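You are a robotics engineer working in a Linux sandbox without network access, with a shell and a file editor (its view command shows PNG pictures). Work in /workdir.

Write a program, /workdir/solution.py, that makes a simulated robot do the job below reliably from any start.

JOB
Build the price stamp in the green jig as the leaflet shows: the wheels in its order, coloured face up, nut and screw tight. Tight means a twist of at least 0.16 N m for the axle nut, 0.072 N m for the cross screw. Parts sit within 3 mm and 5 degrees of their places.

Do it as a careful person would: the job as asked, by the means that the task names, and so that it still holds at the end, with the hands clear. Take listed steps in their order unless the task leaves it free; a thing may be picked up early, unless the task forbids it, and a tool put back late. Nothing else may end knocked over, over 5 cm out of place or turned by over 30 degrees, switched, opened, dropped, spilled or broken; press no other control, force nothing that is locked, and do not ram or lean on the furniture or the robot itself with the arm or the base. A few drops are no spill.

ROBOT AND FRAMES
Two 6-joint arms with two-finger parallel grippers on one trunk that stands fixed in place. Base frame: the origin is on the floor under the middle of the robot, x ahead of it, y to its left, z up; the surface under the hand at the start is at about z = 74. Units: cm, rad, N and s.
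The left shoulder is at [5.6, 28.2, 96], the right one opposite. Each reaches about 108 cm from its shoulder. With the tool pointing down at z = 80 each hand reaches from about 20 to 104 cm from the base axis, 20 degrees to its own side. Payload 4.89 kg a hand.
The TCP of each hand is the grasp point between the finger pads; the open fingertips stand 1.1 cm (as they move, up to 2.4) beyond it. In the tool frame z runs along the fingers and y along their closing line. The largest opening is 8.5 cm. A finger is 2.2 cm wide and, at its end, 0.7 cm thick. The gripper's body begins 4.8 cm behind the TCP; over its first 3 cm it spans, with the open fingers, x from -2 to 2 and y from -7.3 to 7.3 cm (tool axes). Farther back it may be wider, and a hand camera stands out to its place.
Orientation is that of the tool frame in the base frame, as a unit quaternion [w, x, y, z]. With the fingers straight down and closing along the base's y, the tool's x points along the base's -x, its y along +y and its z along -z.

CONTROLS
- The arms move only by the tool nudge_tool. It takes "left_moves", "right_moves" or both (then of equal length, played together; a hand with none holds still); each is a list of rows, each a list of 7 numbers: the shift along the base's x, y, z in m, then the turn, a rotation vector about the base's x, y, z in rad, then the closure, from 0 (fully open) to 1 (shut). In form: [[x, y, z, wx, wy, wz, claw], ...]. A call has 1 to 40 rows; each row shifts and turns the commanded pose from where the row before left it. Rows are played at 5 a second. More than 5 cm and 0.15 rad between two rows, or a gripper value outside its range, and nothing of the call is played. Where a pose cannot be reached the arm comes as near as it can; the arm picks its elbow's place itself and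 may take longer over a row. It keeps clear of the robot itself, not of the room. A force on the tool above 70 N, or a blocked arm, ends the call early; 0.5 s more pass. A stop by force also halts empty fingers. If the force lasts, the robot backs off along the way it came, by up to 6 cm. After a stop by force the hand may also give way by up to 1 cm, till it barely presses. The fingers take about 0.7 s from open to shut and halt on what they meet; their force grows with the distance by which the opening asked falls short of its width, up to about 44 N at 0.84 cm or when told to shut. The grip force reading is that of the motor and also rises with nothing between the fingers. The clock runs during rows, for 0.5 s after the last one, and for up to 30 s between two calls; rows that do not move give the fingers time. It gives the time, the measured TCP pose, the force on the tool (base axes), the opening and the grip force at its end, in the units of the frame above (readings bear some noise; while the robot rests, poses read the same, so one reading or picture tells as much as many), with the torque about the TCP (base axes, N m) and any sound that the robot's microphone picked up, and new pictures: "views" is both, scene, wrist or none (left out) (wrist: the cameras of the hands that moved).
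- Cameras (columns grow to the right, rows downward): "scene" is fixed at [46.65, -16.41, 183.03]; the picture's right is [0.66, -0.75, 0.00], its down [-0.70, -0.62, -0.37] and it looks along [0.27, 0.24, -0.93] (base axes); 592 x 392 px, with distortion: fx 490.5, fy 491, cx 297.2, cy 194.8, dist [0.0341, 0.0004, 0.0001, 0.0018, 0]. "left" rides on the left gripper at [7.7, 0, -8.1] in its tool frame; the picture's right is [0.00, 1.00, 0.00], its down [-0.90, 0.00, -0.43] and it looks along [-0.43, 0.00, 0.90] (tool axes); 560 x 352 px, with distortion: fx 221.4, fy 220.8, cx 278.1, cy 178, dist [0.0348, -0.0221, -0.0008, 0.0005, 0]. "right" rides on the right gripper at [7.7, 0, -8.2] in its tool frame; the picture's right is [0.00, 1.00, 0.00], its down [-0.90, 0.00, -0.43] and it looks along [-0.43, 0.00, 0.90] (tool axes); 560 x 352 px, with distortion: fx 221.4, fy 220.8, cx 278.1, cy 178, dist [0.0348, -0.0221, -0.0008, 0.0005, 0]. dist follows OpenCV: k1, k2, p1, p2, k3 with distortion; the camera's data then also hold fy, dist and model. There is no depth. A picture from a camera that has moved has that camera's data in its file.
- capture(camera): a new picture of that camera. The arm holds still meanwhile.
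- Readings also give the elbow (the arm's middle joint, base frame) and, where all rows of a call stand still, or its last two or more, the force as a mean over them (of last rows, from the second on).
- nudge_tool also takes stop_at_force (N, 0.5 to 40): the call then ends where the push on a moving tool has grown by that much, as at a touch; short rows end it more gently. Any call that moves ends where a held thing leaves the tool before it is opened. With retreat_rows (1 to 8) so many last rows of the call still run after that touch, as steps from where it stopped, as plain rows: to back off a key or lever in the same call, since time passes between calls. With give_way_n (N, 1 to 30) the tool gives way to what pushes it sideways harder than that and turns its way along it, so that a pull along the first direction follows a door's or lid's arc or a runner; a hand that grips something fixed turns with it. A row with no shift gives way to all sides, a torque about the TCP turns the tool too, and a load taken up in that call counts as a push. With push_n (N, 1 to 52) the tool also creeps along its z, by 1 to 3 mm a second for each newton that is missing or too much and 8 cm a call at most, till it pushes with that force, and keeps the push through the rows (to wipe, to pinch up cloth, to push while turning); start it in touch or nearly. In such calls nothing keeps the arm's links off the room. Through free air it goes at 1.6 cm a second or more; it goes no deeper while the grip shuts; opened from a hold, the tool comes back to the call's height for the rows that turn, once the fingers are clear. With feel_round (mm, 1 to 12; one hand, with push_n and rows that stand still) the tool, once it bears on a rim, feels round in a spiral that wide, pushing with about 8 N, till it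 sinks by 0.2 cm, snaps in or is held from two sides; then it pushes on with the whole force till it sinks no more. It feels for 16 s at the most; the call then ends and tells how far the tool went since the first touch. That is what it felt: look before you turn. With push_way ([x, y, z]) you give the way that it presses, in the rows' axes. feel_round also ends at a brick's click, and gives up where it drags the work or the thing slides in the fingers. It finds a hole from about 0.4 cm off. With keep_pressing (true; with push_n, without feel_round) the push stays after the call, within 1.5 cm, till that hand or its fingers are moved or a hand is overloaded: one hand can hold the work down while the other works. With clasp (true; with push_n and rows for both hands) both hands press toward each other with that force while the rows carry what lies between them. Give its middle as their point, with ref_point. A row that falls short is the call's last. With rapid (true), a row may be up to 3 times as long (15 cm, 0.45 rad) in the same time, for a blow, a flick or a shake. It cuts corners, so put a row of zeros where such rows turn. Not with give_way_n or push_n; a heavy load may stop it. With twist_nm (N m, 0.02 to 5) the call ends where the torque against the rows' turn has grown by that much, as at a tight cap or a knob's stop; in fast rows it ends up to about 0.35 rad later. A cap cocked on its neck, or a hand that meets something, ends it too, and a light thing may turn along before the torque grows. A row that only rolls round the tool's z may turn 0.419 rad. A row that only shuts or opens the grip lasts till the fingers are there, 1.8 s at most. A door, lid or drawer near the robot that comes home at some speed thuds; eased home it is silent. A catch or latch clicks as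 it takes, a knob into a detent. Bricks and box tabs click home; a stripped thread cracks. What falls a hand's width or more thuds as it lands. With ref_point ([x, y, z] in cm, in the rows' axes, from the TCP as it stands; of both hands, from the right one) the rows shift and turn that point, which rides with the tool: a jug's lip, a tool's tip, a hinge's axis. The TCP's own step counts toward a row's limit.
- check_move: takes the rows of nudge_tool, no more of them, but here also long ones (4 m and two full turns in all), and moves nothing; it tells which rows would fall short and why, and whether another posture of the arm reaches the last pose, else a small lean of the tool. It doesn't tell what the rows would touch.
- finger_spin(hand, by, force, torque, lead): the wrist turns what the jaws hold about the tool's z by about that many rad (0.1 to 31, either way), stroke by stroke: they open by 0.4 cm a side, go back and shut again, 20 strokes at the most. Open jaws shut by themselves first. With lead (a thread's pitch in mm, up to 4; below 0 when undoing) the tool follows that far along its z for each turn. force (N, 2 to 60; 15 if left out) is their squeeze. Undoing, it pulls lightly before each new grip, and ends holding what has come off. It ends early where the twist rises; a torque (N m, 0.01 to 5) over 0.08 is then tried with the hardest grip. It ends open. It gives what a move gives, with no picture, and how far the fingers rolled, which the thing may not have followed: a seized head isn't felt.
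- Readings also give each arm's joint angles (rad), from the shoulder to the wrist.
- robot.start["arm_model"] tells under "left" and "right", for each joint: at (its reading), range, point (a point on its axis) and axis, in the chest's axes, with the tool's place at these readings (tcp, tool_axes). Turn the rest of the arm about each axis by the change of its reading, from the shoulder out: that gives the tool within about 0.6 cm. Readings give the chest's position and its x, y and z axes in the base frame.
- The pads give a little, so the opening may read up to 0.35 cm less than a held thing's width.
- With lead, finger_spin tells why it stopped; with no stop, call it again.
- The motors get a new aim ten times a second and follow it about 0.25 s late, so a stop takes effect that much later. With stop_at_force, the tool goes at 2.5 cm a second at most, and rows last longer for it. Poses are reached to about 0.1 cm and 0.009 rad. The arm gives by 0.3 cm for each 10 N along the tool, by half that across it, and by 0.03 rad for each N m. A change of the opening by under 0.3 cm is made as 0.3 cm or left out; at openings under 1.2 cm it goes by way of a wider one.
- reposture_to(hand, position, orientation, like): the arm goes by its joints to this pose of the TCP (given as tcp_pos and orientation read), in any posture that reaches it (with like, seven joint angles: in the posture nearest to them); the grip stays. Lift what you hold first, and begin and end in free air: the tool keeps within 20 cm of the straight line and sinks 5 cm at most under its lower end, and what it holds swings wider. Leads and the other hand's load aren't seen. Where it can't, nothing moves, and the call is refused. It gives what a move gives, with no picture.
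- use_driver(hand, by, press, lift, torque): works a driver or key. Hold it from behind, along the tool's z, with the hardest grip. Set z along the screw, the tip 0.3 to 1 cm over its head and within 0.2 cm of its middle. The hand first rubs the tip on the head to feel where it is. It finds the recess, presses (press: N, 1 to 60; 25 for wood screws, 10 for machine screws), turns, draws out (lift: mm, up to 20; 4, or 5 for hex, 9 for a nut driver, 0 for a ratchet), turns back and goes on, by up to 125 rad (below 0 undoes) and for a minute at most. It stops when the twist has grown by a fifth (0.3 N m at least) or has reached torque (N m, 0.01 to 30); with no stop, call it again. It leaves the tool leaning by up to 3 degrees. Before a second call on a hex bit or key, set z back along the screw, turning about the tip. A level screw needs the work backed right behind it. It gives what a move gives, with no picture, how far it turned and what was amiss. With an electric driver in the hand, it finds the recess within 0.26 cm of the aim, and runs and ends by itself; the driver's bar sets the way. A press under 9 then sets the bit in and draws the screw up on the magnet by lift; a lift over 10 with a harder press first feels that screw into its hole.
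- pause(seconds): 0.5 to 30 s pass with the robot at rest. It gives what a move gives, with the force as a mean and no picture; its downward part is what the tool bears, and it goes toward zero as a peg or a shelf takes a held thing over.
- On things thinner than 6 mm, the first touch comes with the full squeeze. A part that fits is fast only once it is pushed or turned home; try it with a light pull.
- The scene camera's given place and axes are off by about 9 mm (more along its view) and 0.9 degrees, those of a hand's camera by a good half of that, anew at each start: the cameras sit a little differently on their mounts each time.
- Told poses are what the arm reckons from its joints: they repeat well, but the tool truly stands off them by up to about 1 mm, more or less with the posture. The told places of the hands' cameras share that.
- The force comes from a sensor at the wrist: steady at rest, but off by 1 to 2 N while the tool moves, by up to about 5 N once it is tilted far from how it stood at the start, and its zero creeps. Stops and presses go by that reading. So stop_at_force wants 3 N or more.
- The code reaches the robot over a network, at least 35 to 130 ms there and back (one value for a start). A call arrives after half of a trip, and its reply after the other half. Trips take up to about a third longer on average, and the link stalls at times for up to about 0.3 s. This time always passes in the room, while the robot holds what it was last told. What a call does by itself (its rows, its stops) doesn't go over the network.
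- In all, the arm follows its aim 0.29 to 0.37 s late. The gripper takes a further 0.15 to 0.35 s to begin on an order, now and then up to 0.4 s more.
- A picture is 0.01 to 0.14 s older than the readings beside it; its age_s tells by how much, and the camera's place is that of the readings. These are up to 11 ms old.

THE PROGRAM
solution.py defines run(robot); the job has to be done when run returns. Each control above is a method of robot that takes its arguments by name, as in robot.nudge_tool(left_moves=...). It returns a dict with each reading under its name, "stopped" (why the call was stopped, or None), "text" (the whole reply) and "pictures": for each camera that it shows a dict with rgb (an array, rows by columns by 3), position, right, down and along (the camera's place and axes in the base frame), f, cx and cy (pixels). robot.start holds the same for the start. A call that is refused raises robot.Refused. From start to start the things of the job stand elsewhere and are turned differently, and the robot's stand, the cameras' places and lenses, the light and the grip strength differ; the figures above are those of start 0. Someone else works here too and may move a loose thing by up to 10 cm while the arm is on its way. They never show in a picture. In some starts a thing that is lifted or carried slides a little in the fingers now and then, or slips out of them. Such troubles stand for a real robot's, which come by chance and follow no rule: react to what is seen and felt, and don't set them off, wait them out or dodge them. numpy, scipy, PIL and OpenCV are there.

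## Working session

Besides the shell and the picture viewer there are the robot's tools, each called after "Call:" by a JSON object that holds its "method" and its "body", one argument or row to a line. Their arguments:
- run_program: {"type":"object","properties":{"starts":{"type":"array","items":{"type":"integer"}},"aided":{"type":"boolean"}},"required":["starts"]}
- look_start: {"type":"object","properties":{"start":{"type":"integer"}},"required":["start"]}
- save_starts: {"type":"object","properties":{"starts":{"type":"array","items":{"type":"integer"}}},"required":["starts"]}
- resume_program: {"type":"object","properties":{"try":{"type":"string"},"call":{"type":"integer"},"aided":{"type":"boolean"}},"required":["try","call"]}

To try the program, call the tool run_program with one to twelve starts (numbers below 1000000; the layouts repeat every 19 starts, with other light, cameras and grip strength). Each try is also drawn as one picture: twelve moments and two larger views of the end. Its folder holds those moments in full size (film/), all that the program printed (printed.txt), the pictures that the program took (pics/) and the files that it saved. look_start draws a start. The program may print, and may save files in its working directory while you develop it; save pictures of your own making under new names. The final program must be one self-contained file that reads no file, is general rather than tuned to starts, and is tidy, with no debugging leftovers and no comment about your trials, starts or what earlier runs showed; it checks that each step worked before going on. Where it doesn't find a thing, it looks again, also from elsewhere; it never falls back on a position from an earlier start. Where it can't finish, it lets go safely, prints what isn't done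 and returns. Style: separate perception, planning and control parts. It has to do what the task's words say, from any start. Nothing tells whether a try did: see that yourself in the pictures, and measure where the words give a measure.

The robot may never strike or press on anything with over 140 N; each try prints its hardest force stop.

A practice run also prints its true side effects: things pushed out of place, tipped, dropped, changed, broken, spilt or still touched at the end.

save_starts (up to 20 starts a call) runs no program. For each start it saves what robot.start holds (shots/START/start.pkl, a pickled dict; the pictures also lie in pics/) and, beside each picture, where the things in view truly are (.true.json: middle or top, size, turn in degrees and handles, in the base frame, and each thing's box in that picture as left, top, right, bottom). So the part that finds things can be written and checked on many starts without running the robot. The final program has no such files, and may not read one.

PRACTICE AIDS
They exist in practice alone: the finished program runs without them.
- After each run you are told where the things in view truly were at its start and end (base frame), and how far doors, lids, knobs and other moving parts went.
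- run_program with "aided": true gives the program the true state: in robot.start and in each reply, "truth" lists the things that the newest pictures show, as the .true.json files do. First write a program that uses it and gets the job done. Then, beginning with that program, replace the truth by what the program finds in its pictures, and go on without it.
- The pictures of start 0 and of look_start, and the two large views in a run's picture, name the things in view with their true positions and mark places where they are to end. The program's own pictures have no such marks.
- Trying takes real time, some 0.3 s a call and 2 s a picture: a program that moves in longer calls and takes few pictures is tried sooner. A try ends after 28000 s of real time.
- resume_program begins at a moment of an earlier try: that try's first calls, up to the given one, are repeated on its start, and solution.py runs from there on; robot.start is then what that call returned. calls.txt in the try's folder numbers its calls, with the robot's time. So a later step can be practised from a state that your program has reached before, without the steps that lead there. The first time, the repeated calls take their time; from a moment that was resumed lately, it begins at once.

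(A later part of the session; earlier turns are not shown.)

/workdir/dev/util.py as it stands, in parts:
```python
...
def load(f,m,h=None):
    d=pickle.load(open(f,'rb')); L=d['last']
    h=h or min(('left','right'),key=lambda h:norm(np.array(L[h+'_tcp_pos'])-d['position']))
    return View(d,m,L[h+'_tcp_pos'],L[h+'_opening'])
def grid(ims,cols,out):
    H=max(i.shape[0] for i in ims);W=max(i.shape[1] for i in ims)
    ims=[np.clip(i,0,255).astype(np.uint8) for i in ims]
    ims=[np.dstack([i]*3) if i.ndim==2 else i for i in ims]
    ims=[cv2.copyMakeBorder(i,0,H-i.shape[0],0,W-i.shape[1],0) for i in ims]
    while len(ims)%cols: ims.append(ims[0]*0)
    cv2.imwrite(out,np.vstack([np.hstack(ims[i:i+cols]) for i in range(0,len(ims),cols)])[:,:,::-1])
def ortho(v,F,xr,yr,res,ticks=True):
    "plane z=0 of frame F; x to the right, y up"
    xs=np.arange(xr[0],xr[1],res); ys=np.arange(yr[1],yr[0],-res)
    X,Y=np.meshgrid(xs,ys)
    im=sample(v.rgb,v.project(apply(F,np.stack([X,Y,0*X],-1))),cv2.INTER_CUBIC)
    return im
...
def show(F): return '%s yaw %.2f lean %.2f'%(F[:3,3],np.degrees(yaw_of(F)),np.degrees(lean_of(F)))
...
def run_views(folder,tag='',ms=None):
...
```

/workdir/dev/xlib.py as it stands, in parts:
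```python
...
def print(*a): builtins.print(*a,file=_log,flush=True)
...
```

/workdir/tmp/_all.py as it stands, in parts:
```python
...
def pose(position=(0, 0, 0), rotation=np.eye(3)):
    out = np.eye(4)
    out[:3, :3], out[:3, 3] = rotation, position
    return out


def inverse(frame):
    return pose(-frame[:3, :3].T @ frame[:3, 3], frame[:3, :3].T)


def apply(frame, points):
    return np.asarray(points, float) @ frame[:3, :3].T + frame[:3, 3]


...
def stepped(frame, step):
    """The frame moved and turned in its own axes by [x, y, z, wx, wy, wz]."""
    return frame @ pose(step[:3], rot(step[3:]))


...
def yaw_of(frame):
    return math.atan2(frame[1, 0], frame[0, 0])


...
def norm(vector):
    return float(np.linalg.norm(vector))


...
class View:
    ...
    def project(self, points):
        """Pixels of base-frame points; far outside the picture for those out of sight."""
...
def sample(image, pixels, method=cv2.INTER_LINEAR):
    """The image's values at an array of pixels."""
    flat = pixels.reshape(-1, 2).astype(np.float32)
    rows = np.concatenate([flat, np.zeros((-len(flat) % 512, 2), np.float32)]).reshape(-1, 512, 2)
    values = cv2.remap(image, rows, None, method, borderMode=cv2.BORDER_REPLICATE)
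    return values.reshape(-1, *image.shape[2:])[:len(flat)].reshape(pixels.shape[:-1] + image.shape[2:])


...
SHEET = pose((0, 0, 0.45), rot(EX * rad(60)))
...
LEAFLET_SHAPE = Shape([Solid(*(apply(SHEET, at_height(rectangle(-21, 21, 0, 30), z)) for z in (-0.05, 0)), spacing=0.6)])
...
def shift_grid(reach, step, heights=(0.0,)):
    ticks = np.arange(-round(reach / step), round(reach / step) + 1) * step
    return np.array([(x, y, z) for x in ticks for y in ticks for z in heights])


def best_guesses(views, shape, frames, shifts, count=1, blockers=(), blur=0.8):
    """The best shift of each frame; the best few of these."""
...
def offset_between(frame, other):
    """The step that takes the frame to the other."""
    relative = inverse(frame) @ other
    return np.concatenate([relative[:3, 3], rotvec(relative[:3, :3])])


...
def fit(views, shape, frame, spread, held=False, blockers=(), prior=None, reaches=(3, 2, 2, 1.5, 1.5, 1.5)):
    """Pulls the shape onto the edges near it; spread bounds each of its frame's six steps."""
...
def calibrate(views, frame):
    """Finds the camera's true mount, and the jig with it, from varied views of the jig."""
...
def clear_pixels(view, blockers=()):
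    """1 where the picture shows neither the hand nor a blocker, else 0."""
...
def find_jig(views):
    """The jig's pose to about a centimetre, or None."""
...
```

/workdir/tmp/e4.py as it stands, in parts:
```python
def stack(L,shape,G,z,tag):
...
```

View /workdir/tmp/a.png

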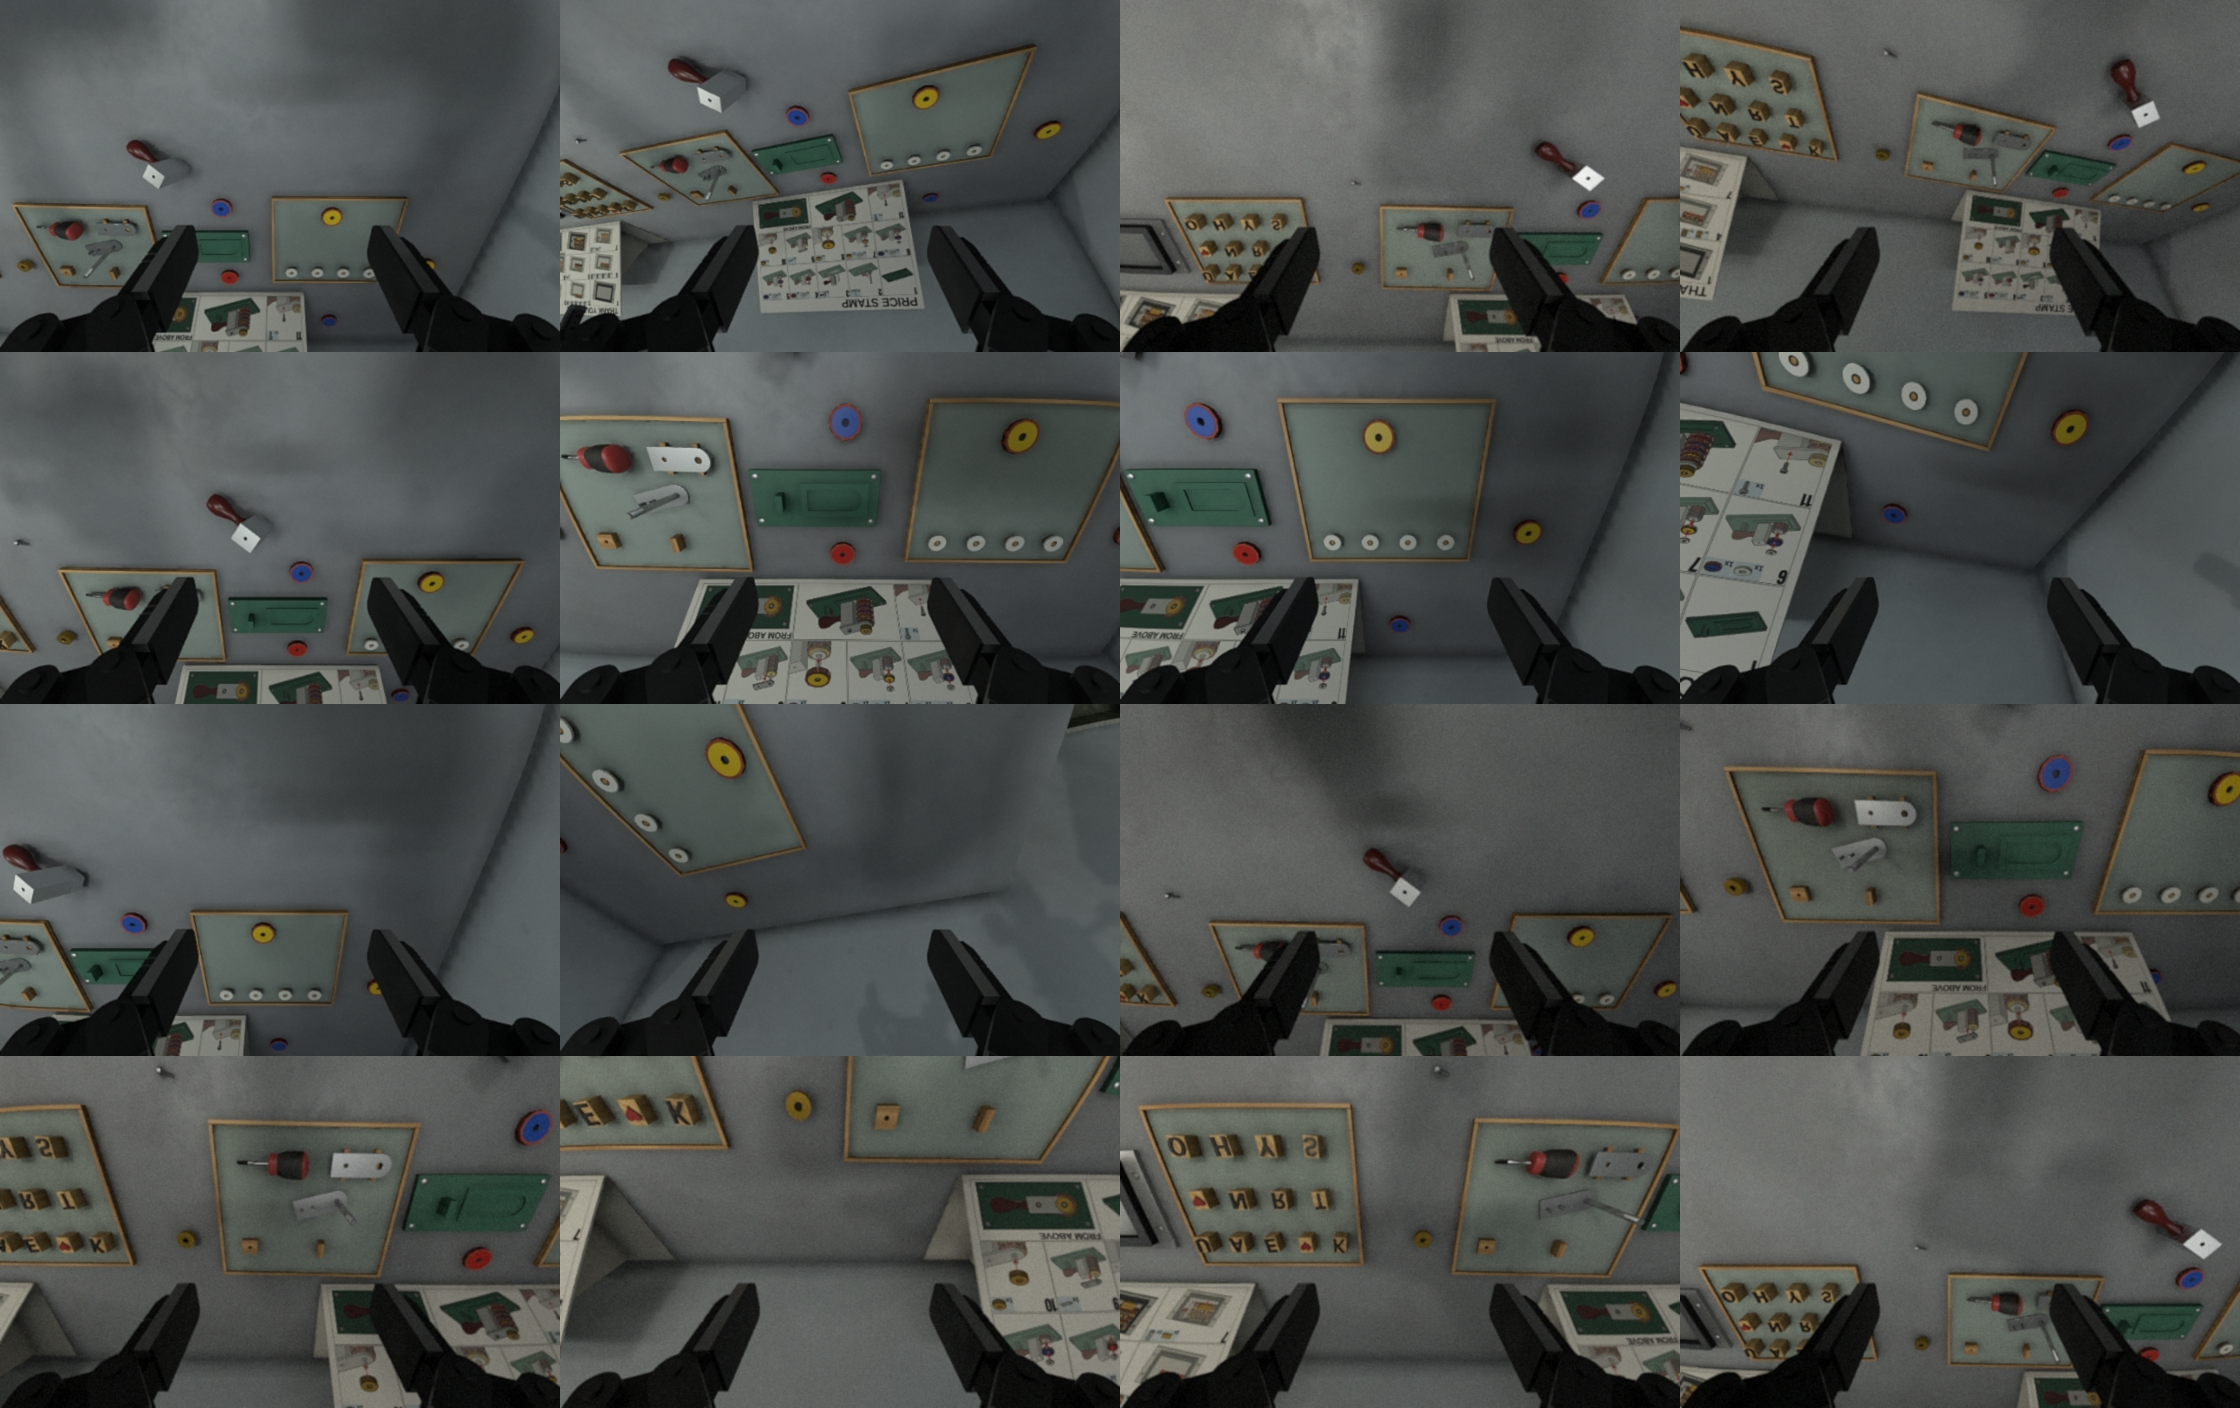

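Call:
{"method": "run_program", "body": {
  "starts": [0,11,12,13,14,15,16,17,18],
  "aided": true
}}

```text
start 0: the program ran to its end; ended at 113 s after 74 calls; force stops 0; side effects: none; picture: runs/015_start0/film.png
truly, at the start (base frame, cm): axle plate middle [66.3, 1.4, 78.2], turned 71.0 degrees; handle block middle [78.2, -40.8, 76.5], turned 143.0 degrees; cover plate middle [72.3, -16.0, 75.5], turned -90.0 degrees; type wheel middle [54.4, 20.3, 74.4], turned -22.0 degrees; spacer middle [86.4, 39.2, 75.5], turned -90.0 degrees; type wheel middle [86.4, 13.9, 74.4], turned -33.0 degrees; spacer middle [86.4, 33.4, 75.5], turned -90.0 degrees; type wheel middle [64.8, 10.4, 74.4], turned -62.0 degrees; spacer middle [86.4, 27.6, 75.5], turned -90.0 degrees; type wheel middle [75.6, 25.6, 74.9], turned 166.0 degrees; spacer middle [86.4, 21.8, 75.5], turned -90.0 degrees; type wheel middle [77.1, 38.5, 74.9], turned -127.0 degrees; axle nut middle [98.8, -22.4, 74.7], turned 62.0 degrees; cross screw middle [78.6, -8.4, 74.3], turned -65.0 degrees; stubby screwdriver middle [72.3, -27.5, 76.1], turned -90.0 degrees; frame tray middle [78.8, -22.5, 75.1], turned -90.0 degrees
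truly, at the end (base frame, cm): axle plate middle [66.3, 1.4, 78.2], turned 71.0 degrees; handle block middle [78.2, -40.8, 76.5], turned 143.0 degrees; cover plate middle [72.3, -16.0, 75.5], turned -90.0 degrees; type wheel middle [54.4, 20.3, 74.4], turned -22.0 degrees; spacer middle [86.4, 39.2, 75.5], turned -90.0 degrees; type wheel middle [86.4, 13.9, 74.4], turned -33.0 degrees; spacer middle [86.4, 33.4, 75.5], turned -90.0 degrees; type wheel middle [64.8, 10.4, 74.4], turned -62.0 degrees; spacer middle [86.4, 27.6, 75.5], turned -90.0 degrees; type wheel middle [75.6, 25.6, 74.9], turned 166.0 degrees; spacer middle [86.4, 21.8, 75.5], turned -90.0 degrees; type wheel middle [77.1, 38.5, 74.9], turned -127.0 degrees; axle nut middle [98.8, -22.4, 74.7], turned 62.0 degrees; cross screw middle [78.6, -8.4, 74.3], turned -65.0 degrees; stubby screwdriver middle [72.3, -27.5, 76.1], turned -90.0 degrees
[80.8  8.3] [31.0, 35.2]

start 11: the program ran to its end; ended at 115 s after 74 calls; force stops 0; side effects: none; picture: runs/015_start11/film.png
truly, at the start (base frame, cm): axle plate middle [50.7, 3.7, 78.2], turned -177.0 degrees; handle block middle [76.9, 13.8, 76.8], turned 129.0 degrees; cover plate middle [53.2, -9.4, 75.5], turned -86.0 degrees; type wheel middle [61.8, 61.0, 74.4], turned 57.0 degrees; spacer middle [75.2, 49.7, 75.5], turned -89.0 degrees; type wheel middle [59.6, 20.5, 74.4], turned 173.0 degrees; spacer middle [75.3, 43.9, 75.5], turned -89.0 degrees; type wheel middle [67.5, 40.7, 74.9], turned 166.0 degrees; spacer middle [75.5, 38.1, 75.5], turned -89.0 degrees; type wheel middle [48.2, 15.8, 74.4], turned 123.0 degrees; spacer middle [75.6, 32.3, 75.5], turned -89.0 degrees; type wheel middle [96.1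, 47.0, 74.4], turned -153.0 degrees; axle nut middle [65.4, 2.8, 74.7], turned 153.0 degrees; cross screw middle [69.9, -23.9, 74.8], turned -48.0 degrees; frame tray middle [60.1, -15.5, 75.1], turned -86.0 degrees; stubby screwdriver middle [53.9, -20.9, 76.1], turned -86.0 degrees
truly, at the end (base frame, cm): axle plate middle [50.7, 3.7, 78.2], turned -177.0 degrees; handle block middle [76.9, 13.8, 76.8], turned 129.0 degrees; cover plate middle [53.2, -9.4, 75.5], turned -86.0 degrees; type wheel middle [61.8, 61.0, 74.4], turned 57.0 degrees; spacer middle [75.2, 49.7, 75.5], turned -89.0 degrees; type wheel middle [59.6, 20.5, 74.4], turned 173.0 degrees; spacer middle [75.3, 43.9, 75.5], turned -89.0 degrees; type wheel middle [67.5, 40.7, 74.9], turned 166.0 degrees; spacer middle [75.5, 38.1, 75.5], turned -89.0 degrees; type wheel middle [48.2, 15.8, 74.4], turned 123.0 degrees; spacer middle [75.6, 32.3, 75.5], turned -89.0 degrees; type wheel middle [96.1, 47.0, 74.4], turned -153.0 degrees; axle nut middle [65.4, 2.8, 74.7], turned 153.0 degrees; cross screw middle [69.9, -23.9, 74.8], turned -48.0 degrees; stubby screwdriver middle [53.9, -20.9, 76.1], turned -86.0 degrees; letter s block middle [62.0, -42.9, 75.7], turned -94.0 degrees
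[69.2 17.8] [16.3, 16.0]

start 12: the program ran to its end; ended at 110 s after 74 calls; force stops 0; side effects: none; picture: runs/015_start12/film.png
truly, at the start (base frame, cm): axle plate middle [79.8, -11.0, 78.2], turned 10.0 degrees; handle block middle [70.6, -3.1, 76.5], turned 75.0 degrees; cover plate middle [69.3, -20.9, 75.5], turned -85.0 degrees; type wheel middle [106.3, 31.4, 74.4], turned -37.0 degrees; spacer middle [75.8, 37.7, 75.5], turned -91.0 degrees; type wheel middle [93.1, 45.2, 74.4], turned -168.0 degrees; spacer middle [75.7, 31.9, 75.5], turned -91.0 degrees; type wheel middle [68.9, 11.4, 74.4], turned -3.0 degrees; spacer middle [75.6, 26.1, 75.5], turned -91.0 degrees; type wheel middle [89.4, 33.9, 74.4], turned 69.0 degrees; spacer middle [75.5, 20.3, 75.5], turned -91.0 degrees; type wheel middle [87.9, 16.7, 74.4], turned 54.0 degrees; axle nut middle [93.8, -26.8, 74.7], turned -26.0 degrees; cross screw middle [79.8, -36.4, 74.9], turned -107.0 degrees; stubby screwdriver middle [70.3, -32.3, 76.1], turned -85.0 degrees; type wheel tray middle [68.0, 29.1, 74.8], turned -91.0 degrees
truly, at the end (base frame, cm): axle plate middle [79.8, -11.0, 78.2], turned 10.0 degrees; handle block middle [70.6, -3.1, 76.5], turned 75.0 degrees; cover plate middle [69.3, -20.9, 75.5], turned -85.0 degrees; type wheel middle [106.3, 31.4, 74.4], turned -37.0 degrees; spacer middle [75.8, 37.7, 75.5], turned -91.0 degrees; type wheel middle [93.1, 45.2, 74.4], turned -168.0 degrees; spacer middle [75.7, 31.9, 75.5], turned -91.0 degrees; type wheel middle [68.9, 11.4, 74.4], turned -3.0 degrees; spacer middle [75.6, 26.1, 75.5], turned -91.0 degrees; type wheel middle [89.4, 33.9, 74.4], turned 69.0 degrees; spacer middle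 [75.5, 20.3, 75.5], turned -91.0 degrees; type wheel middle [87.9, 16.7, 74.4], turned 54.0 degrees; axle nut middle [93.8, -26.8, 74.7], turned -26.0 degrees; cross screw middle [79.8, -36.4, 74.9], turned -107.0 degrees; type wheel tray middle [68.0, 29.1, 74.8], turned -91.0 degrees; stubby screwdriver middle [70.3, -32.3, 76.1], turned -85.0 degrees
[79.3  8.7] [32.0, 31.5]

start 13: the program ran to its end; ended at 114 s after 74 calls; force stops 0; side effects: none; picture: runs/015_start13/film.png
truly, at the start (base frame, cm): axle plate middle [52.0, -3.0, 78.2], turned -74.0 degrees; handle block middle [83.6, -33.5, 76.5], turned -152.0 degrees; cover plate middle [54.9, -20.6, 75.5], turned -75.0 degrees; type wheel middle [73.0, 12.8, 74.4], turned -12.0 degrees; spacer middle [73.4, 40.9, 75.5], turned -94.0 degrees; type wheel middle [55.5, 13.6, 74.4], turned 49.0 degrees; spacer middle [72.9, 35.1, 75.5], turned -94.0 degrees; type wheel middle [47.7, 43.1, 74.4], turned -52.0 degrees; spacer middle [72.5, 29.3, 75.5], turned -94.0 degrees; type wheel middle [72.3, -0.6, 74.4], turned -157.0 degrees; spacer middle [72.1, 23.6, 75.5], turned -94.0 degrees; type wheel middle [43.4, 10.3, 74.4], turned -134.0 degrees; axle nut middle [60.6, -22.8, 75.2], turned -1.0 degrees; cross screw middle [65.6, -12.6, 74.8], turned 66.0 degrees; type wheel tray middle [65.2, 32.8, 74.8], turned -94.0 degrees; stubby screwdriver middle [58.0, -31.7, 76.1], turned -75.0 degrees
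truly, at the end (base frame, cm): axle plate middle [52.0, -3.0, 78.2], turned -74.0 degrees; handle block middle [83.6, -33.5, 76.5], turned -152.0 degrees; cover plate middle [54.9, -20.6, 75.5], turned -75.0 degrees; type wheel middle [73.0, 12.8, 74.4], turned -12.0 degrees; spacer middle [73.4, 40.9, 75.5], turned -94.0 degrees; type wheel middle [55.5, 13.6, 74.4], turned 49.0 degrees; spacer middle [72.9, 35.1, 75.5], turned -94.0 degrees; type wheel middle [47.7, 43.1, 74.4], turned -52.0 degrees; spacer middle [72.5, 29.3, 75.5], turned -94.0 degrees; type wheel middle [72.3, -0.6, 74.4], turned -157.0 degrees; spacer middle [72.1, 23.6, 75.5], turned -94.0 degrees; type wheel middle [43.4, 10.3, 74.4], turned -134.0 degrees; axle nut middle [60.6, -22.8, 75.2], turned -1.0 degrees; cross screw middle [65.6, -12.6, 74.8], turned 66.0 degrees; stubby screwdriver middle [58.0, -31.7, 76.1], turned -75.0 degrees; frame tray middle [62.9, -25.1, 75.1], turned -75.0 degrees
[64.4  8.4] [28.7, 27.3]

start 14: the program ran to its end; ended at 115 s after 74 calls; force stops 0; side effects: none; picture: runs/015_start14/film.png
truly, at the start (base frame, cm): axle plate middle [69.9, -29.6, 78.7], turned 66.0 degrees; handle block middle [70.7, -6.8, 76.5], turned -126.0 degrees; cover plate middle [62.3, -22.4, 75.5], turned -101.0 degrees; type wheel middle [65.2, 5.1, 74.4], turned 87.0 degrees; spacer middle [86.8, 31.6, 75.5], turned -89.0 degrees; type wheel middle [69.9, 44.4, 74.4], turned 145.0 degrees; spacer middle [86.9, 25.8, 75.5], turned -89.0 degrees; type wheel middle [105.0, 32.2, 74.4], turned 57.0 degrees; spacer middle [86.9, 20.0, 75.5], turned -89.0 degrees; type wheel middle [76.6, 13.2, 74.9], turned -32.0 degrees; spacer middle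 [87.0, 14.2, 75.5], turned -89.0 degrees; type wheel middle [61.4, 13.6, 74.4], turned 72.0 degrees; axle nut middle [78.1, -27.1, 75.2], turned -84.0 degrees; cross screw middle [63.3, -40.1, 74.9], turned -122.0 degrees; frame tray middle [67.5, -30.0, 75.1], turned -101.0 degrees; stubby screwdriver middle [60.2, -33.7, 76.1], turned -101.0 degrees
truly, at the end (base frame, cm): axle plate middle [69.9, -29.6, 78.7], turned 66.0 degrees; handle block middle [70.7, -6.8, 76.5], turned -126.0 degrees; cover plate middle [62.3, -22.4, 75.5], turned -101.0 degrees; type wheel middle [65.2, 5.1, 74.4], turned 87.0 degrees; spacer middle [86.8, 31.6, 75.5], turned -89.0 degrees; type wheel middle [69.9, 44.4, 74.4], turned 145.0 degrees; spacer middle [86.9, 25.8, 75.5], turned -89.0 degrees; type wheel middle [105.0, 32.2, 74.4], turned 57.0 degrees; spacer middle [86.9, 20.0, 75.5], turned -89.0 degrees; type wheel middle [76.6, 13.2, 74.9], turned -32.0 degrees; spacer middle [87.0, 14.2, 75.5], turned -89.0 degrees; type wheel middle [61.4, 13.6, 74.4], turned 72.0 degrees; axle nut middle [78.1, -27.1, 75.2], turned -84.0 degrees; cross screw middle [63.3, -40.1, 74.9], turned -122.0 degrees; stubby screwdriver middle [60.2, -33.7, 76.1], turned -101.0 degrees; frame tray middle [67.5, -30.0, 75.1], turned -101.0 degrees
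[80.4  3.9] [35.9, 36.2]

start 15: the program ran to its end; ended at 110 s after 74 calls; force stops 0; side effects: none; picture: runs/015_start15/film.png
truly, at the start (base frame, cm): axle plate middle [56.7, -19.0, 78.2], turned -85.0 degrees; handle block middle [92.0, -28.4, 76.5], turned 63.0 degrees; cover plate middle [67.3, -16.0, 75.5], turned -90.0 degrees; type wheel middle [66.1, 33.7, 74.9], turned 105.0 degrees; spacer middle [82.6, 37.5, 75.5], turned -90.0 degrees; type wheel middle [85.6, 44.2, 74.4], turned -95.0 degrees; spacer middle [82.6, 31.7, 75.5], turned -90.0 degrees; type wheel middle [55.5, 28.3, 74.4], turned 93.0 degrees; spacer middle [82.6, 25.9, 75.5], turned -90.0 degrees; type wheel middle [51.5, 18.0, 74.4], turned 125.0 degrees; spacer middle [82.7, 20.1, 75.5], turned -90.0 degrees; type wheel middle [66.5, 11.6, 74.4], turned -166.0 degrees; axle nut middle [84.3, 2.8, 74.7], turned -57.0 degrees; cross screw middle [67.8, 0.4, 74.4], turned -51.0 degrees; type wheel tray middle [75.0, 28.7, 74.8], turned -90.0 degrees; stubby screwdriver middle [67.3, -27.5, 76.1], turned -90.0 degrees
truly, at the end (base frame, cm): axle plate middle [56.7, -19.0, 78.2], turned -85.0 degrees; handle block middle [92.0, -28.4, 76.5], turned 63.0 degrees; cover plate middle [67.3, -16.0, 75.5], turned -90.0 degrees; type wheel middle [66.1, 33.7, 74.9], turned 105.0 degrees; spacer middle [82.6, 37.5, 75.5], turned -90.0 degrees; type wheel middle [85.6, 44.2, 74.4], turned -95.0 degrees; spacer middle [82.6, 31.7, 75.5], turned -90.0 degrees; type wheel middle [55.5, 28.3, 74.4], turned 93.0 degrees; spacer middle [82.6, 25.9, 75.5], turned -90.0 degrees; type wheel middle [51.5, 18.0, 74.4], turned 125.0 degrees; spacer middle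 [82.7, 20.1, 75.5], turned -90.0 degrees; type wheel middle [66.5, 11.6, 74.4], turned -166.0 degrees; axle nut middle [84.3, 2.8, 74.7], turned -57.0 degrees; cross screw middle [67.8, 0.4, 74.4], turned -51.0 degrees; stubby screwdriver middle [67.3, -27.5, 76.1], turned -90.0 degrees; letter s block middle [67.0, -52.9, 75.7], turned -94.0 degrees
[75.   8.7] [28.1, 27.9]

start 16: the program ran to its end; ended at 112 s after 74 calls; force stops 0; side effects: none; picture: runs/015_start16/film.png
truly, at the start (base frame, cm): axle plate middle [87.7, -28.0, 78.2], turned -86.0 degrees; handle block middle [60.7, -3.5, 76.5], turned -24.0 degrees; cover plate middle [63.8, -20.6, 75.5], turned -82.0 degrees; type wheel middle [51.9, 11.9, 74.4], turned -83.0 degrees; spacer middle [81.6, 40.4, 75.5], turned -88.0 degrees; type wheel middle [68.7, 22.8, 74.9], turned 81.0 degrees; spacer middle [81.8, 34.6, 75.5], turned -88.0 degrees; type wheel middle [57.0, 36.3, 74.4], turned -44.0 degrees; spacer middle [82.0, 28.8, 75.5], turned -88.0 degrees; type wheel middle [83.8, 12.9, 74.4], turned 62.0 degrees; spacer middle [82.3, 23.0, 75.5], turned -88.0 degrees; type wheel middle [97.1, 35.8, 74.4], turned -153.0 degrees; axle nut middle [84.8, -7.9, 74.7], turned 152.0 degrees; cross screw middle [67.4, -21.8, 74.9], turned 74.0 degrees; stubby screwdriver middle [65.3, -32.0, 76.1], turned -82.0 degrees; frame tray middle [71.1, -26.2, 75.1], turned -82.0 degrees
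truly, at the end (base frame, cm): axle plate middle [87.7, -28.0, 78.2], turned -86.0 degrees; handle block middle [60.7, -3.5, 76.5], turned -24.0 degrees; cover plate middle [63.8, -20.6, 75.5], turned -82.0 degrees; type wheel middle [51.9, 11.9, 74.4], turned -83.0 degrees; spacer middle [81.6, 40.4, 75.5], turned -88.0 degrees; type wheel middle [68.7, 22.8, 74.9], turned 81.0 degrees; spacer middle [81.8, 34.6, 75.5], turned -88.0 degrees; type wheel middle [57.0, 36.3, 74.4], turned -44.0 degrees; spacer middle [82.0, 28.8, 75.5], turned -88.0 degrees; type wheel middle [83.8, 12.9, 74.4], turned 62.0 degrees; spacer middle [82.3, 23.0, 75.5], turned -88.0 degrees; type wheel middle [97.1, 35.8, 74.4], turned -153.0 degrees; axle nut middle [84.8, -7.9, 74.7], turned 152.0 degrees; cross screw middle [67.4, -21.8, 74.9], turned 74.0 degrees; stubby screwdriver middle [65.3, -32.0, 76.1], turned -82.0 degrees; frame tray middle [71.1, -26.2, 75.1], turned -82.0 degrees
[75.4  8.7] [23.0, 25.1]

start 17: the program ran to its end; ended at 109 s after 74 calls; force stops 0; side effects: none; picture: runs/015_start17/film.png
truly, at the start (base frame, cm): axle plate middle [55.8, -24.2, 78.7], turned 119.0 degrees; handle block middle [69.8, -25.0, 76.7], turned -133.0 degrees; cover plate middle [47.2, -19.0, 75.5], turned -69.0 degrees; type wheel middle [60.3, 18.7, 74.9], turned 147.0 degrees; spacer middle [76.4, 34.2, 75.5], turned -90.0 degrees; type wheel middle [66.7, 43.0, 74.4], turned -179.0 degrees; spacer middle [76.4, 28.4, 75.5], turned -90.0 degrees; type wheel middle [77.9, -9.2, 74.4], turned -81.0 degrees; spacer middle [76.4, 22.6, 75.5], turned -90.0 degrees; type wheel middle [88.2, 37.1, 74.4], turned 30.0 degrees; spacer middle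 [76.4, 16.8, 75.5], turned -90.0 degrees; type wheel middle [39.6, 19.7, 74.4], turned 70.0 degrees; axle nut middle [59.5, -13.1, 75.2], turned -70.0 degrees; cross screw middle [77.1, -49.0, 74.3], turned -81.0 degrees; frame tray middle [55.6, -22.7, 75.1], turned -69.0 degrees; stubby screwdriver middle [51.4, -29.7, 76.1], turned -69.0 degrees
truly, at the end (base frame, cm): axle plate middle [55.8, -24.2, 78.7], turned 119.0 degrees; handle block middle [69.8, -25.0, 76.7], turned -133.0 degrees; cover plate middle [47.2, -19.0, 75.5], turned -69.0 degrees; type wheel middle [60.3, 18.7, 74.9], turned 147.0 degrees; spacer middle [76.4, 34.2, 75.5], turned -90.0 degrees; type wheel middle [66.7, 43.0, 74.4], turned -179.0 degrees; spacer middle [76.4, 28.4, 75.5], turned -90.0 degrees; type wheel middle [77.9, -9.2, 74.4], turned -81.0 degrees; spacer middle [76.4, 22.6, 75.5], turned -90.0 degrees; type wheel middle [88.2, 37.1, 74.4], turned 30.0 degrees; spacer middle [76.4, 16.8, 75.5], turned -90.0 degrees; axle nut middle [59.5, -13.1, 75.2], turned -70.0 degrees; cross screw middle [77.1, -49.0, 74.3], turned -81.0 degrees; stubby screwdriver middle [51.4, -29.7, 76.1], turned -69.0 degrees; frame tray middle [55.6, -22.7, 75.1], turned -69.0 degrees; type wheel tray middle [68.8, 25.5, 74.8], turned -90.0 degrees
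[69.9  2.8] [18.1, 17.6]

start 18: the program ran to its end; ended at 110 s after 74 calls; force stops 0; side effects: none; picture: runs/015_start18/film.png
truly, at the start (base frame, cm): axle plate middle [89.8, -29.0, 78.2], turned 129.0 degrees; handle block middle [80.8, -3.5, 76.9], turned 134.0 degrees; cover plate middle [67.3, -16.0, 75.5], turned -90.0 degrees; type wheel middle [54.4, 8.9, 74.4], turned 38.0 degrees; spacer middle [78.3, 42.4, 75.5], turned -96.0 degrees; type wheel middle [97.6, 38.4, 74.4], turned -126.0 degrees; spacer middle [77.7, 36.6, 75.5], turned -96.0 degrees; type wheel middle [83.6, 13.8, 74.4], turned 97.0 degrees; spacer middle [77.1, 30.9, 75.5], turned -96.0 degrees; type wheel middle [66.2, -2.1, 74.4], turned -153.0 degrees; spacer middle [76.4, 25.1, 75.5], turned -96.0 degrees; type wheel middle [64.3, 15.3, 74.4], turned 65.0 degrees; axle nut middle [55.9, 2.0, 74.7], turned -158.0 degrees; cross screw middle [84.9, -41.0, 74.4], turned 90.0 degrees; stubby screwdriver middle [67.3, -27.5, 76.1], turned -90.0 degrees; type wheel tray middle [69.8, 34.6, 74.8], turned -96.0 degrees
truly, at the end (base frame, cm): axle plate middle [89.8, -29.0, 78.2], turned 129.0 degrees; handle block middle [80.8, -3.5, 76.9], turned 134.0 degrees; cover plate middle [67.3, -16.0, 75.5], turned -90.0 degrees; type wheel middle [54.4, 8.9, 74.4], turned 38.0 degrees; spacer middle [78.3, 42.4, 75.5], turned -96.0 degrees; type wheel middle [97.6, 38.4, 74.4], turned -126.0 degrees; spacer middle [77.7, 36.6, 75.5], turned -96.0 degrees; type wheel middle [83.6, 13.8, 74.4], turned 97.0 degrees; spacer middle [77.1, 30.9, 75.5], turned -96.0 degrees; type wheel middle [66.2, -2.1, 74.4], turned -153.0 degrees; spacer middle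 [76.4, 25.1, 75.5], turned -96.0 degrees; type wheel middle [64.3, 15.3, 74.4], turned 65.0 degrees; axle nut middle [55.9, 2.0, 74.7], turned -158.0 degrees; cross screw middle [84.9, -41.0, 74.4], turned 90.0 degrees; stubby screwdriver middle [67.3, -27.5, 76.1], turned -90.0 degrees; type wheel tray middle [69.8, 34.6, 74.8], turned -96.0 degrees
[74.1  8. ] [29.9, 27.1]
```

```bash
cd /workdir && cat >> dev/util.py <<'E'
def folder_of(S): return glob.glob('/workdir/runs/01[45]_start%d'%S)[0]
def truth_of(S):
    seen={}
    for f in sorted(glob.glob(f'/workdir/shots/{S}/pics/*.true.json')):
        for t in json.load(open(f))['things']: seen[(t['name'],tuple(t['centre']))]=t
    return list(seen.values())
def calibrated(S):
    vs,ms,s=run_views(folder_of(S)); c=pickle.load(open('/workdir/tmp/cal.pkl','rb'))[S]
    for h in ms: ms[h].true=c[h][0]
    return vs,c['left'][1],s
E
cat > tmp/t17.py <<'E'
exec(open('/workdir/dev/util.py').read())
import time
out={}
for S in range(19):
    vs,ms,s=run_views(folder_of(S)); t=time.time()
    J=find_jig([v for v in vs if v.tag=='over']); o='%2d'%S; out[S]={}
    for h in ('left','right'):
        cv=[v for v in vs if v.tag=='cal' and v.hand==h]
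        b=calibrate(cv,J); out[S][h]=(ms[h].true.copy(),b.frame)
        o+=' | %d %s %.2f s %.2f m %s'%(len(cv),b.frame[:3,3].round(2),np.degrees(yaw_of(b.frame)),b.support,(offset_between(ms[h].told,ms[h].true)*[1,1,1,57,57,57]).round(1))
    print(o,'%.0f'%(time.time()-t))
pickle.dump(out,open('tmp/cal.pkl','wb'))
E
python3 tmp/t17.py
```

```text
 0 | 8 [79.78  8.51 74.  ] -89.89 s 0.85 m [-0.   0.2 -1.3 -0.1 -0.1 -0.4] | 8 [79.79  8.48 74.  ] -90.05 s 0.84 m [ 0.1 -0.2  1.   0.3 -0.6 -0.5] 7
 1 | 8 [74.82 13.56 74.  ] -90.06 s 0.77 m [-0.3  0.1  0.6 -0.2 -0.  -0.1] | 8 [74.82 13.52 74.  ] -90.19 s 0.67 m [-0.2 -0.1  0.7 -0.  -0.2  0.1] 8
 2 | 8 [69.78 13.51 74.  ] -90.06 s 0.72 m [ 0.6  0.4 -0.5 -0.1 -0.5  0.3] | 8 [69.77 13.54 74.  ] -89.97 s 0.82 m [ 0.4 -0.4  0.9 -0.1  0.4  0.1] 7
 3 | 8 [69.74  8.48 74.  ] -90.02 s 0.63 m [ 0.2  0.4  0.3 -0.7  0.3  0. ] | 8 [69.77  8.55 74.  ] -90.00 s 0.72 m [-0.1  0.3 -0.4 -0.2 -0.   0.1] 7
 4 | 8 [74.92  8.47 74.01] -90.05 s 0.73 m [ 0.6 -0.2  0.4  0.2 -0.1 -0.1] | 8 [74.84  8.45 74.  ] -90.07 s 0.67 m [-0.2 -0.7 -0.2 -0.2  0.  -0.1] 6
 5 | 8 [69.81  8.48 74.  ] -90.09 s 0.82 m [-0.1  0.4  0.2  0.3  0.3 -0.2] | 8 [69.89  8.47 74.  ] -89.97 s 0.83 m [ 0.7  0.1 -0.1  0.  -0.1  0.1] 7
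 6 | 8 [64.75  3.47 74.  ] -90.08 s 0.75 m [-0.1  0.1  0.  -0.1 -0.5  0.3] | 8 [64.85  3.5  74.  ] -89.98 s 0.69 m [ 0.5  0.3 -0.4 -0.6 -0.5  0.1] 6
 7 | 8 [74.8  3.5 74. ] -90.01 s 0.78 m [ 0.   0.2  1.  -0.1 -0.3 -0.2] | 8 [74.79  3.48 74.  ] -90.12 s 0.71 m [ 0.1  0.5 -1.6 -0.4 -0.1  0.1] 5
 8 | 8 [64.74  3.53 74.  ] -89.99 s 0.83 m [-0.4 -0.7 -0.1  0.3  0.1 -0.2] | 8 [64.76  3.5  74.  ] -90.02 s 0.80 m [ 0.4 -0.1 -0.9  0.2 -0.5 -0. ] 6
 9 | 8 [74.82  3.5  74.  ] -90.01 s 0.86 m [ 0.5 -0.2  0.8 -0.1  0.5 -0.1] | 8 [74.81  3.54 74.  ] -89.96 s 0.69 m [ 0.3  0.6 -0.3  0.2 -0.  -0.2] 5
10 | 8 [64.84 13.62 74.  ] -89.88 s 0.83 m [ 0.1  0.2 -0.8 -0.7  0.7 -0.1] | 8 [64.86 13.42 74.  ] -90.15 s 0.70 m [ 0.5  0.1 -0.3 -0.3  0.2  0.2] 6
11 | 8 [69.75 18.47 74.  ] -90.07 s 0.78 m [-0.1 -0.4 -1.4 -0.6  0.   0.5] | 8 [69.8  18.44 74.  ] -89.91 s 0.84 m [ 0.8  0.4  0.9  0.3 -0.2 -0.1] 7
12 | 8 [79.8   8.53 74.  ] -89.97 s 0.87 m [ 0.2  0.2  0.4 -0.5 -0.4  0.2] | 8 [79.87  8.51 74.01] -90.08 s 0.79 m [-0.5 -0.3  0.7  0.3  0.1  0.2] 6
13 | 8 [64.83  8.55 74.  ] -89.98 s 0.84 m [ 0.1 -0.   0.5 -0.3 -0.1  0.2] | 8 [64.69  8.48 74.  ] -89.98 s 0.63 m [ 0.9 -0.8  0.2 -0.2  0.8 -0.7] 6
14 | 8 [79.8   3.49 74.  ] -90.00 s 0.77 m [ 0.2 -0.2 -0.7  0.2 -0.1 -0.1] | 8 [79.77  3.53 74.  ] -89.98 s 0.86 m [-0.2  0.6 -1.1 -0.2  0.  -0.3] 6
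15 | 8 [74.78  8.56 74.  ] -90.05 s 0.82 m [-0.1 -0.4  0.1 -0.7 -0.3  0.1] | 8 [74.78  8.51 74.  ] -90.07 s 0.66 m [-0.1 -0.5 -0.9 -0.5 -0.2 -0.4] 6
16 | 8 [74.81  8.49 74.  ] -90.07 s 0.75 m [-0.2 -0.5 -1.2 -0.2 -0.2  0. ] | 8 [74.88  8.57 74.  ] -89.83 s 0.81 m [-0.3  0.3 -0.1  0.2  0.4 -0.2] 7
17 | 8 [69.78  3.46 74.  ] -90.11 s 0.74 m [ 0.3 -0.1 -0.3 -0.6  0.  -0.2] | 8 [69.76  3.59 74.  ] -89.91 s 0.70 m [-0.  -0.3 -0.2  0.   0.2 -0. ] 6
18 | 8 [74.8   8.43 74.  ] -90.17 s 0.78 m [ 0.2  0.5  0.5 -0.2  0.3  0.5] | 8 [74.83  8.53 74.  ] -90.06 s 0.79 m [ 0.3 -0.4  0.1  0.4 -0.3  0.6] 5
```

```bash
cd /workdir && cat tmp/t12.py && cat > tmp/t18.py <<'E'
exec(open('/workdir/dev/util.py').read())
import time
def find_leaflet(views, jig, ahead=(10,20), side=0, reach=8):
    base=jig@pose((5+side,15,0))
    frames=[stepped(base,[0,0,0,0,0,t]) for t in np.radians(np.arange(-10,11,2.5))]
    g=best_guesses(views,LEAFLET_SHAPE,frames,shift_grid(reach,.5),3,blur=1.3)
    return max((fit(views,LEAFLET_SHAPE,f,(1,1,.05,.01,0,.05)) for f in g),key=lambda b:b.support)
ims=[]
for S in range(19):
    vs,J,s=calibrated(S); t=time.time()
    ov=[v for v in vs if v.tag=='over'][1::2]
    b=find_leaflet(ov,J); R=inverse(J)@b.frame
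    o2=[ov[1]]+[v for v in vs if v.tag=='sur'][9:11]
    b2=find_leaflet(o2,J,side=75,reach=10); R2=inverse(J)@b2.frame
    print(S,show(R),'%.2f'%b.support,'|',show(R2),'%.2f'%b2.support,'%.1f'%(time.time()-t))
    im=ortho(ov[0],b.frame@SHEET,(-22,22),(-1,31),.08); ims.append(im*1.3)
grid(ims[:12],4,'tmp/a.png')
E
python3 tmp/t18.py
```

```text
exec(open('/workdir/tmp/meas.py').read().replace('def fit(','def mfit(').replace('def overlay(','def moverlay('))
M=pickle.load(open('tmp/m6.pkl','rb')); m=mounts(0)
for h in m: m[h].true=M[(0,h,'tcp')]
vs=[]
for k in range(6):
    d=pickle.load(open(f'runs/002_start0/leaf{k}.pkl','rb')); L=d['last']
    h=min(('left','right'),key=lambda h:norm(np.array(L[h+'_tcp_pos'])-d['position']))
    vs.append(load(f'runs/002_start0/leaf{k}.pkl',m[h],h)); print(h,vs[-1].eye)
# sheet frame: x to the reader's right, y up the sheet, z toward the reader
def sheet(p,yaw,lean): return level_pose(p,yaw)@pose(rotation=rot(EX*(math.pi/2-lean)))
def build(w,h): return Shape([prism(rectangle(-w/2,w/2,0,h),-.02,0,spacing=.6)])
Fs=[sheet((95,10,74),rad(-88),rad(l)) for l in (22,26,30,34)]
F=best_guesses(vs,build(42,29.7),Fs,shift_grid(4,.25,(0,.3,.6)),blur=1.5)[0]; print(show(F))
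F,x=mfit(build,(42,29.7),F,vs[:4],free=(0,1,2,3,4,5),reaches=(8,6,4,3,2,2,2))
print(F,x)
ims=[ortho(v,F,(-23,23),(-2,32),.05) for v in (vs[0],vs[2])]
im=np.clip(np.maximum(*ims)*1.5,0,255).astype(np.uint8).copy()
for X in range(-20,21,5): cv2.putText(im,str(X),(int((X+23)/.05),675),0,.4,(255,0,0)); cv2.line(im,(int((X+23)/.05),640),(int((X+23)/.05),680),(255,0,0))
for Y in range(0,31,5): cv2.putText(im,str(Y),(0,int((32-Y)/.05)),0,.4,(255,0,0)); cv2.line(im,(0,int((32-Y)/.05)),(40,int((32-Y)/.05)),(255,0,0))
# the other hand
hs=[]
box=Shape([prism(rectangle(4.6,9.2,-2.3,2.3),-12.5,-8.1,spacing=.4),prism(circle(3.9),-14,-7,spacing=.4),prism(circle(3.3),-19,-14,spacing=.4)])
for k in (0,1):
    v=ld(f'runs/011_start0/hl{k}.pkl'); T=ld(f'runs/011_start0/hr{k}.pkl').tool
    v.rgb=(v.rgb/255)**.6*280
    hs.append(overlay(v,[Body(box,T)],size=340,pad=30))
grid([im,np.vstack(hs)],2,'tmp/a.png')
0 [-1.282 13.085 -0.043] yaw 2.05 lean 0.41 0.96 | [84.644  9.452  0.01 ] yaw -3.26 lean 0.03 0.23 2.2
1 [ 4.578 14.419  0.072] yaw 0.28 lean 0.36 0.96 | [89.599 14.441 -0.052] yaw -0.09 lean 0.01 0.41 2.1
2 [ 4.718 14.07   0.121] yaw 3.96 lean 0.51 0.97 | [87.915 14.589  0.046] yaw -0.10 lean 0.40 0.25 1.7
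3 [12.404 15.66   0.092] yaw -0.09 lean 0.58 0.97 | [84.12   9.781 -0.037] yaw -3.27 lean 0.00 0.33 1.9
4 [ 6.321 15.407  0.011] yaw -0.71 lean 0.88 0.98 | [85.708 14.435  0.066] yaw 0.01 lean 0.36 0.24 1.9
5 [10.251 14.862  0.038] yaw -0.65 lean 0.26 0.99 | [87.606 14.681  0.023] yaw -0.01 lean 0.15 0.36 1.7
6 [ 4.883 15.407  0.1  ] yaw 0.90 lean 0.24 0.99 | [85.218  9.802  0.004] yaw -3.38 lean 0.01 0.21 1.6
7 [ 7.731 14.923  0.043] yaw -0.90 lean 0.47 0.94 | [83.795  9.681 -0.012] yaw -3.00 lean 0.15 0.22 1.9
8 [ 4.507 15.553  0.052] yaw 0.30 lean 0.15 0.98 | [84.194  9.816 -0.008] yaw -3.14 lean 0.81 0.29 1.7
9 [ 4.525 14.442  0.043] yaw 0.01 lean 0.50 0.96 | [87.845 14.512  0.024] yaw 0.23 lean 0.00 0.29 1.6
10 [ 2.091 11.483 -0.035] yaw -6.98 lean 0.20 0.46 | [86.043  9.131  0.007] yaw -4.38 lean 0.22 0.19 1.8
11 [ 7.18  14.673  0.044] yaw -0.67 lean 0.41 0.94 | [89.129 14.677  0.068] yaw 0.19 lean 0.12 0.43 1.7
12 [ 6.167 16.015 -0.023] yaw 0.16 lean 0.19 0.83 | [85.215 14.447  0.057] yaw 0.18 lean 0.44 0.35 1.9
13 [ 4.642 14.315  0.039] yaw 0.04 lean 0.19 0.99 | [86.065  9.516 -0.015] yaw -2.70 lean 0.06 0.17 1.9
14 [11.332 13.093  0.042] yaw -0.64 lean 0.52 1.00 | [83.459  9.911 -0.029] yaw -2.74 lean 0.60 0.34 1.8
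15 [ 3.373 13.838  0.022] yaw 0.91 lean 0.44 0.97 | [85.469 14.482  0.025] yaw 0.43 lean 0.40 0.26 2.3
16 [ 4.543 14.572  0.041] yaw 0.26 lean 0.92 0.96 | [88.804 14.954 -0.02 ] yaw 0.86 lean 0.05 0.48 1.8
17 [ 8.391 14.617  0.212] yaw 2.15 lean 0.07 1.00 | [86.119 14.752 -0.01 ] yaw 0.15 lean 0.06 0.22 2.0
18 [ 7.981 13.855  0.093] yaw 3.12 lean 0.65 0.98 | [88.219 14.765  0.025] yaw 0.22 lean 0.16 0.29 2.0
```

```bash
cd /workdir && cat > tmp/t19.py <<'E'
exec(open('/workdir/dev/util.py').read())
ims=[]
for S in (10,12,9,11):
    vs,J,s=calibrated(S)
    xs=np.arange(-75,95,.2); ys=np.arange(45,-50,-.2); X,Y=np.meshgrid(xs,ys); P=apply(J,np.stack([X,Y,0*X],-1))
    acc=0;w=0
    for v in vs:
        if v.tag!='sur': continue
        px=v.project(P); ok=sample(clear_pixels(v),px)>.99
        d=np.linalg.norm(P-v.eye,axis=2); ww=ok*(30/d)**12
        acc=acc+sample(v.rgb,px)*ww[...,None]; w=w+ww
    im=np.clip(acc/(w[...,None]+1e-12)*1.4,0,255).astype(np.uint8).copy()
    for x in range(-70,91,10): cv2.putText(im,str(x),(int((x+75)/.2),470),0,.35,(255,0,0)); cv2.line(im,(int((x+75)/.2),455),(int((x+75)/.2),475),(255,0,0))
    for y in range(-40,41,10): cv2.putText(im,str(y),(0,int((45-y)/.2)),0,.35,(255,0,0)); cv2.line(im,(0,int((45-y)/.2)),(20,int((45-y)/.2)),(255,0,0))
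    ims.append(im)
grid(ims,2,'tmp/a.png')
E
python3 tmp/t19.py
```

```text
(no output)
```

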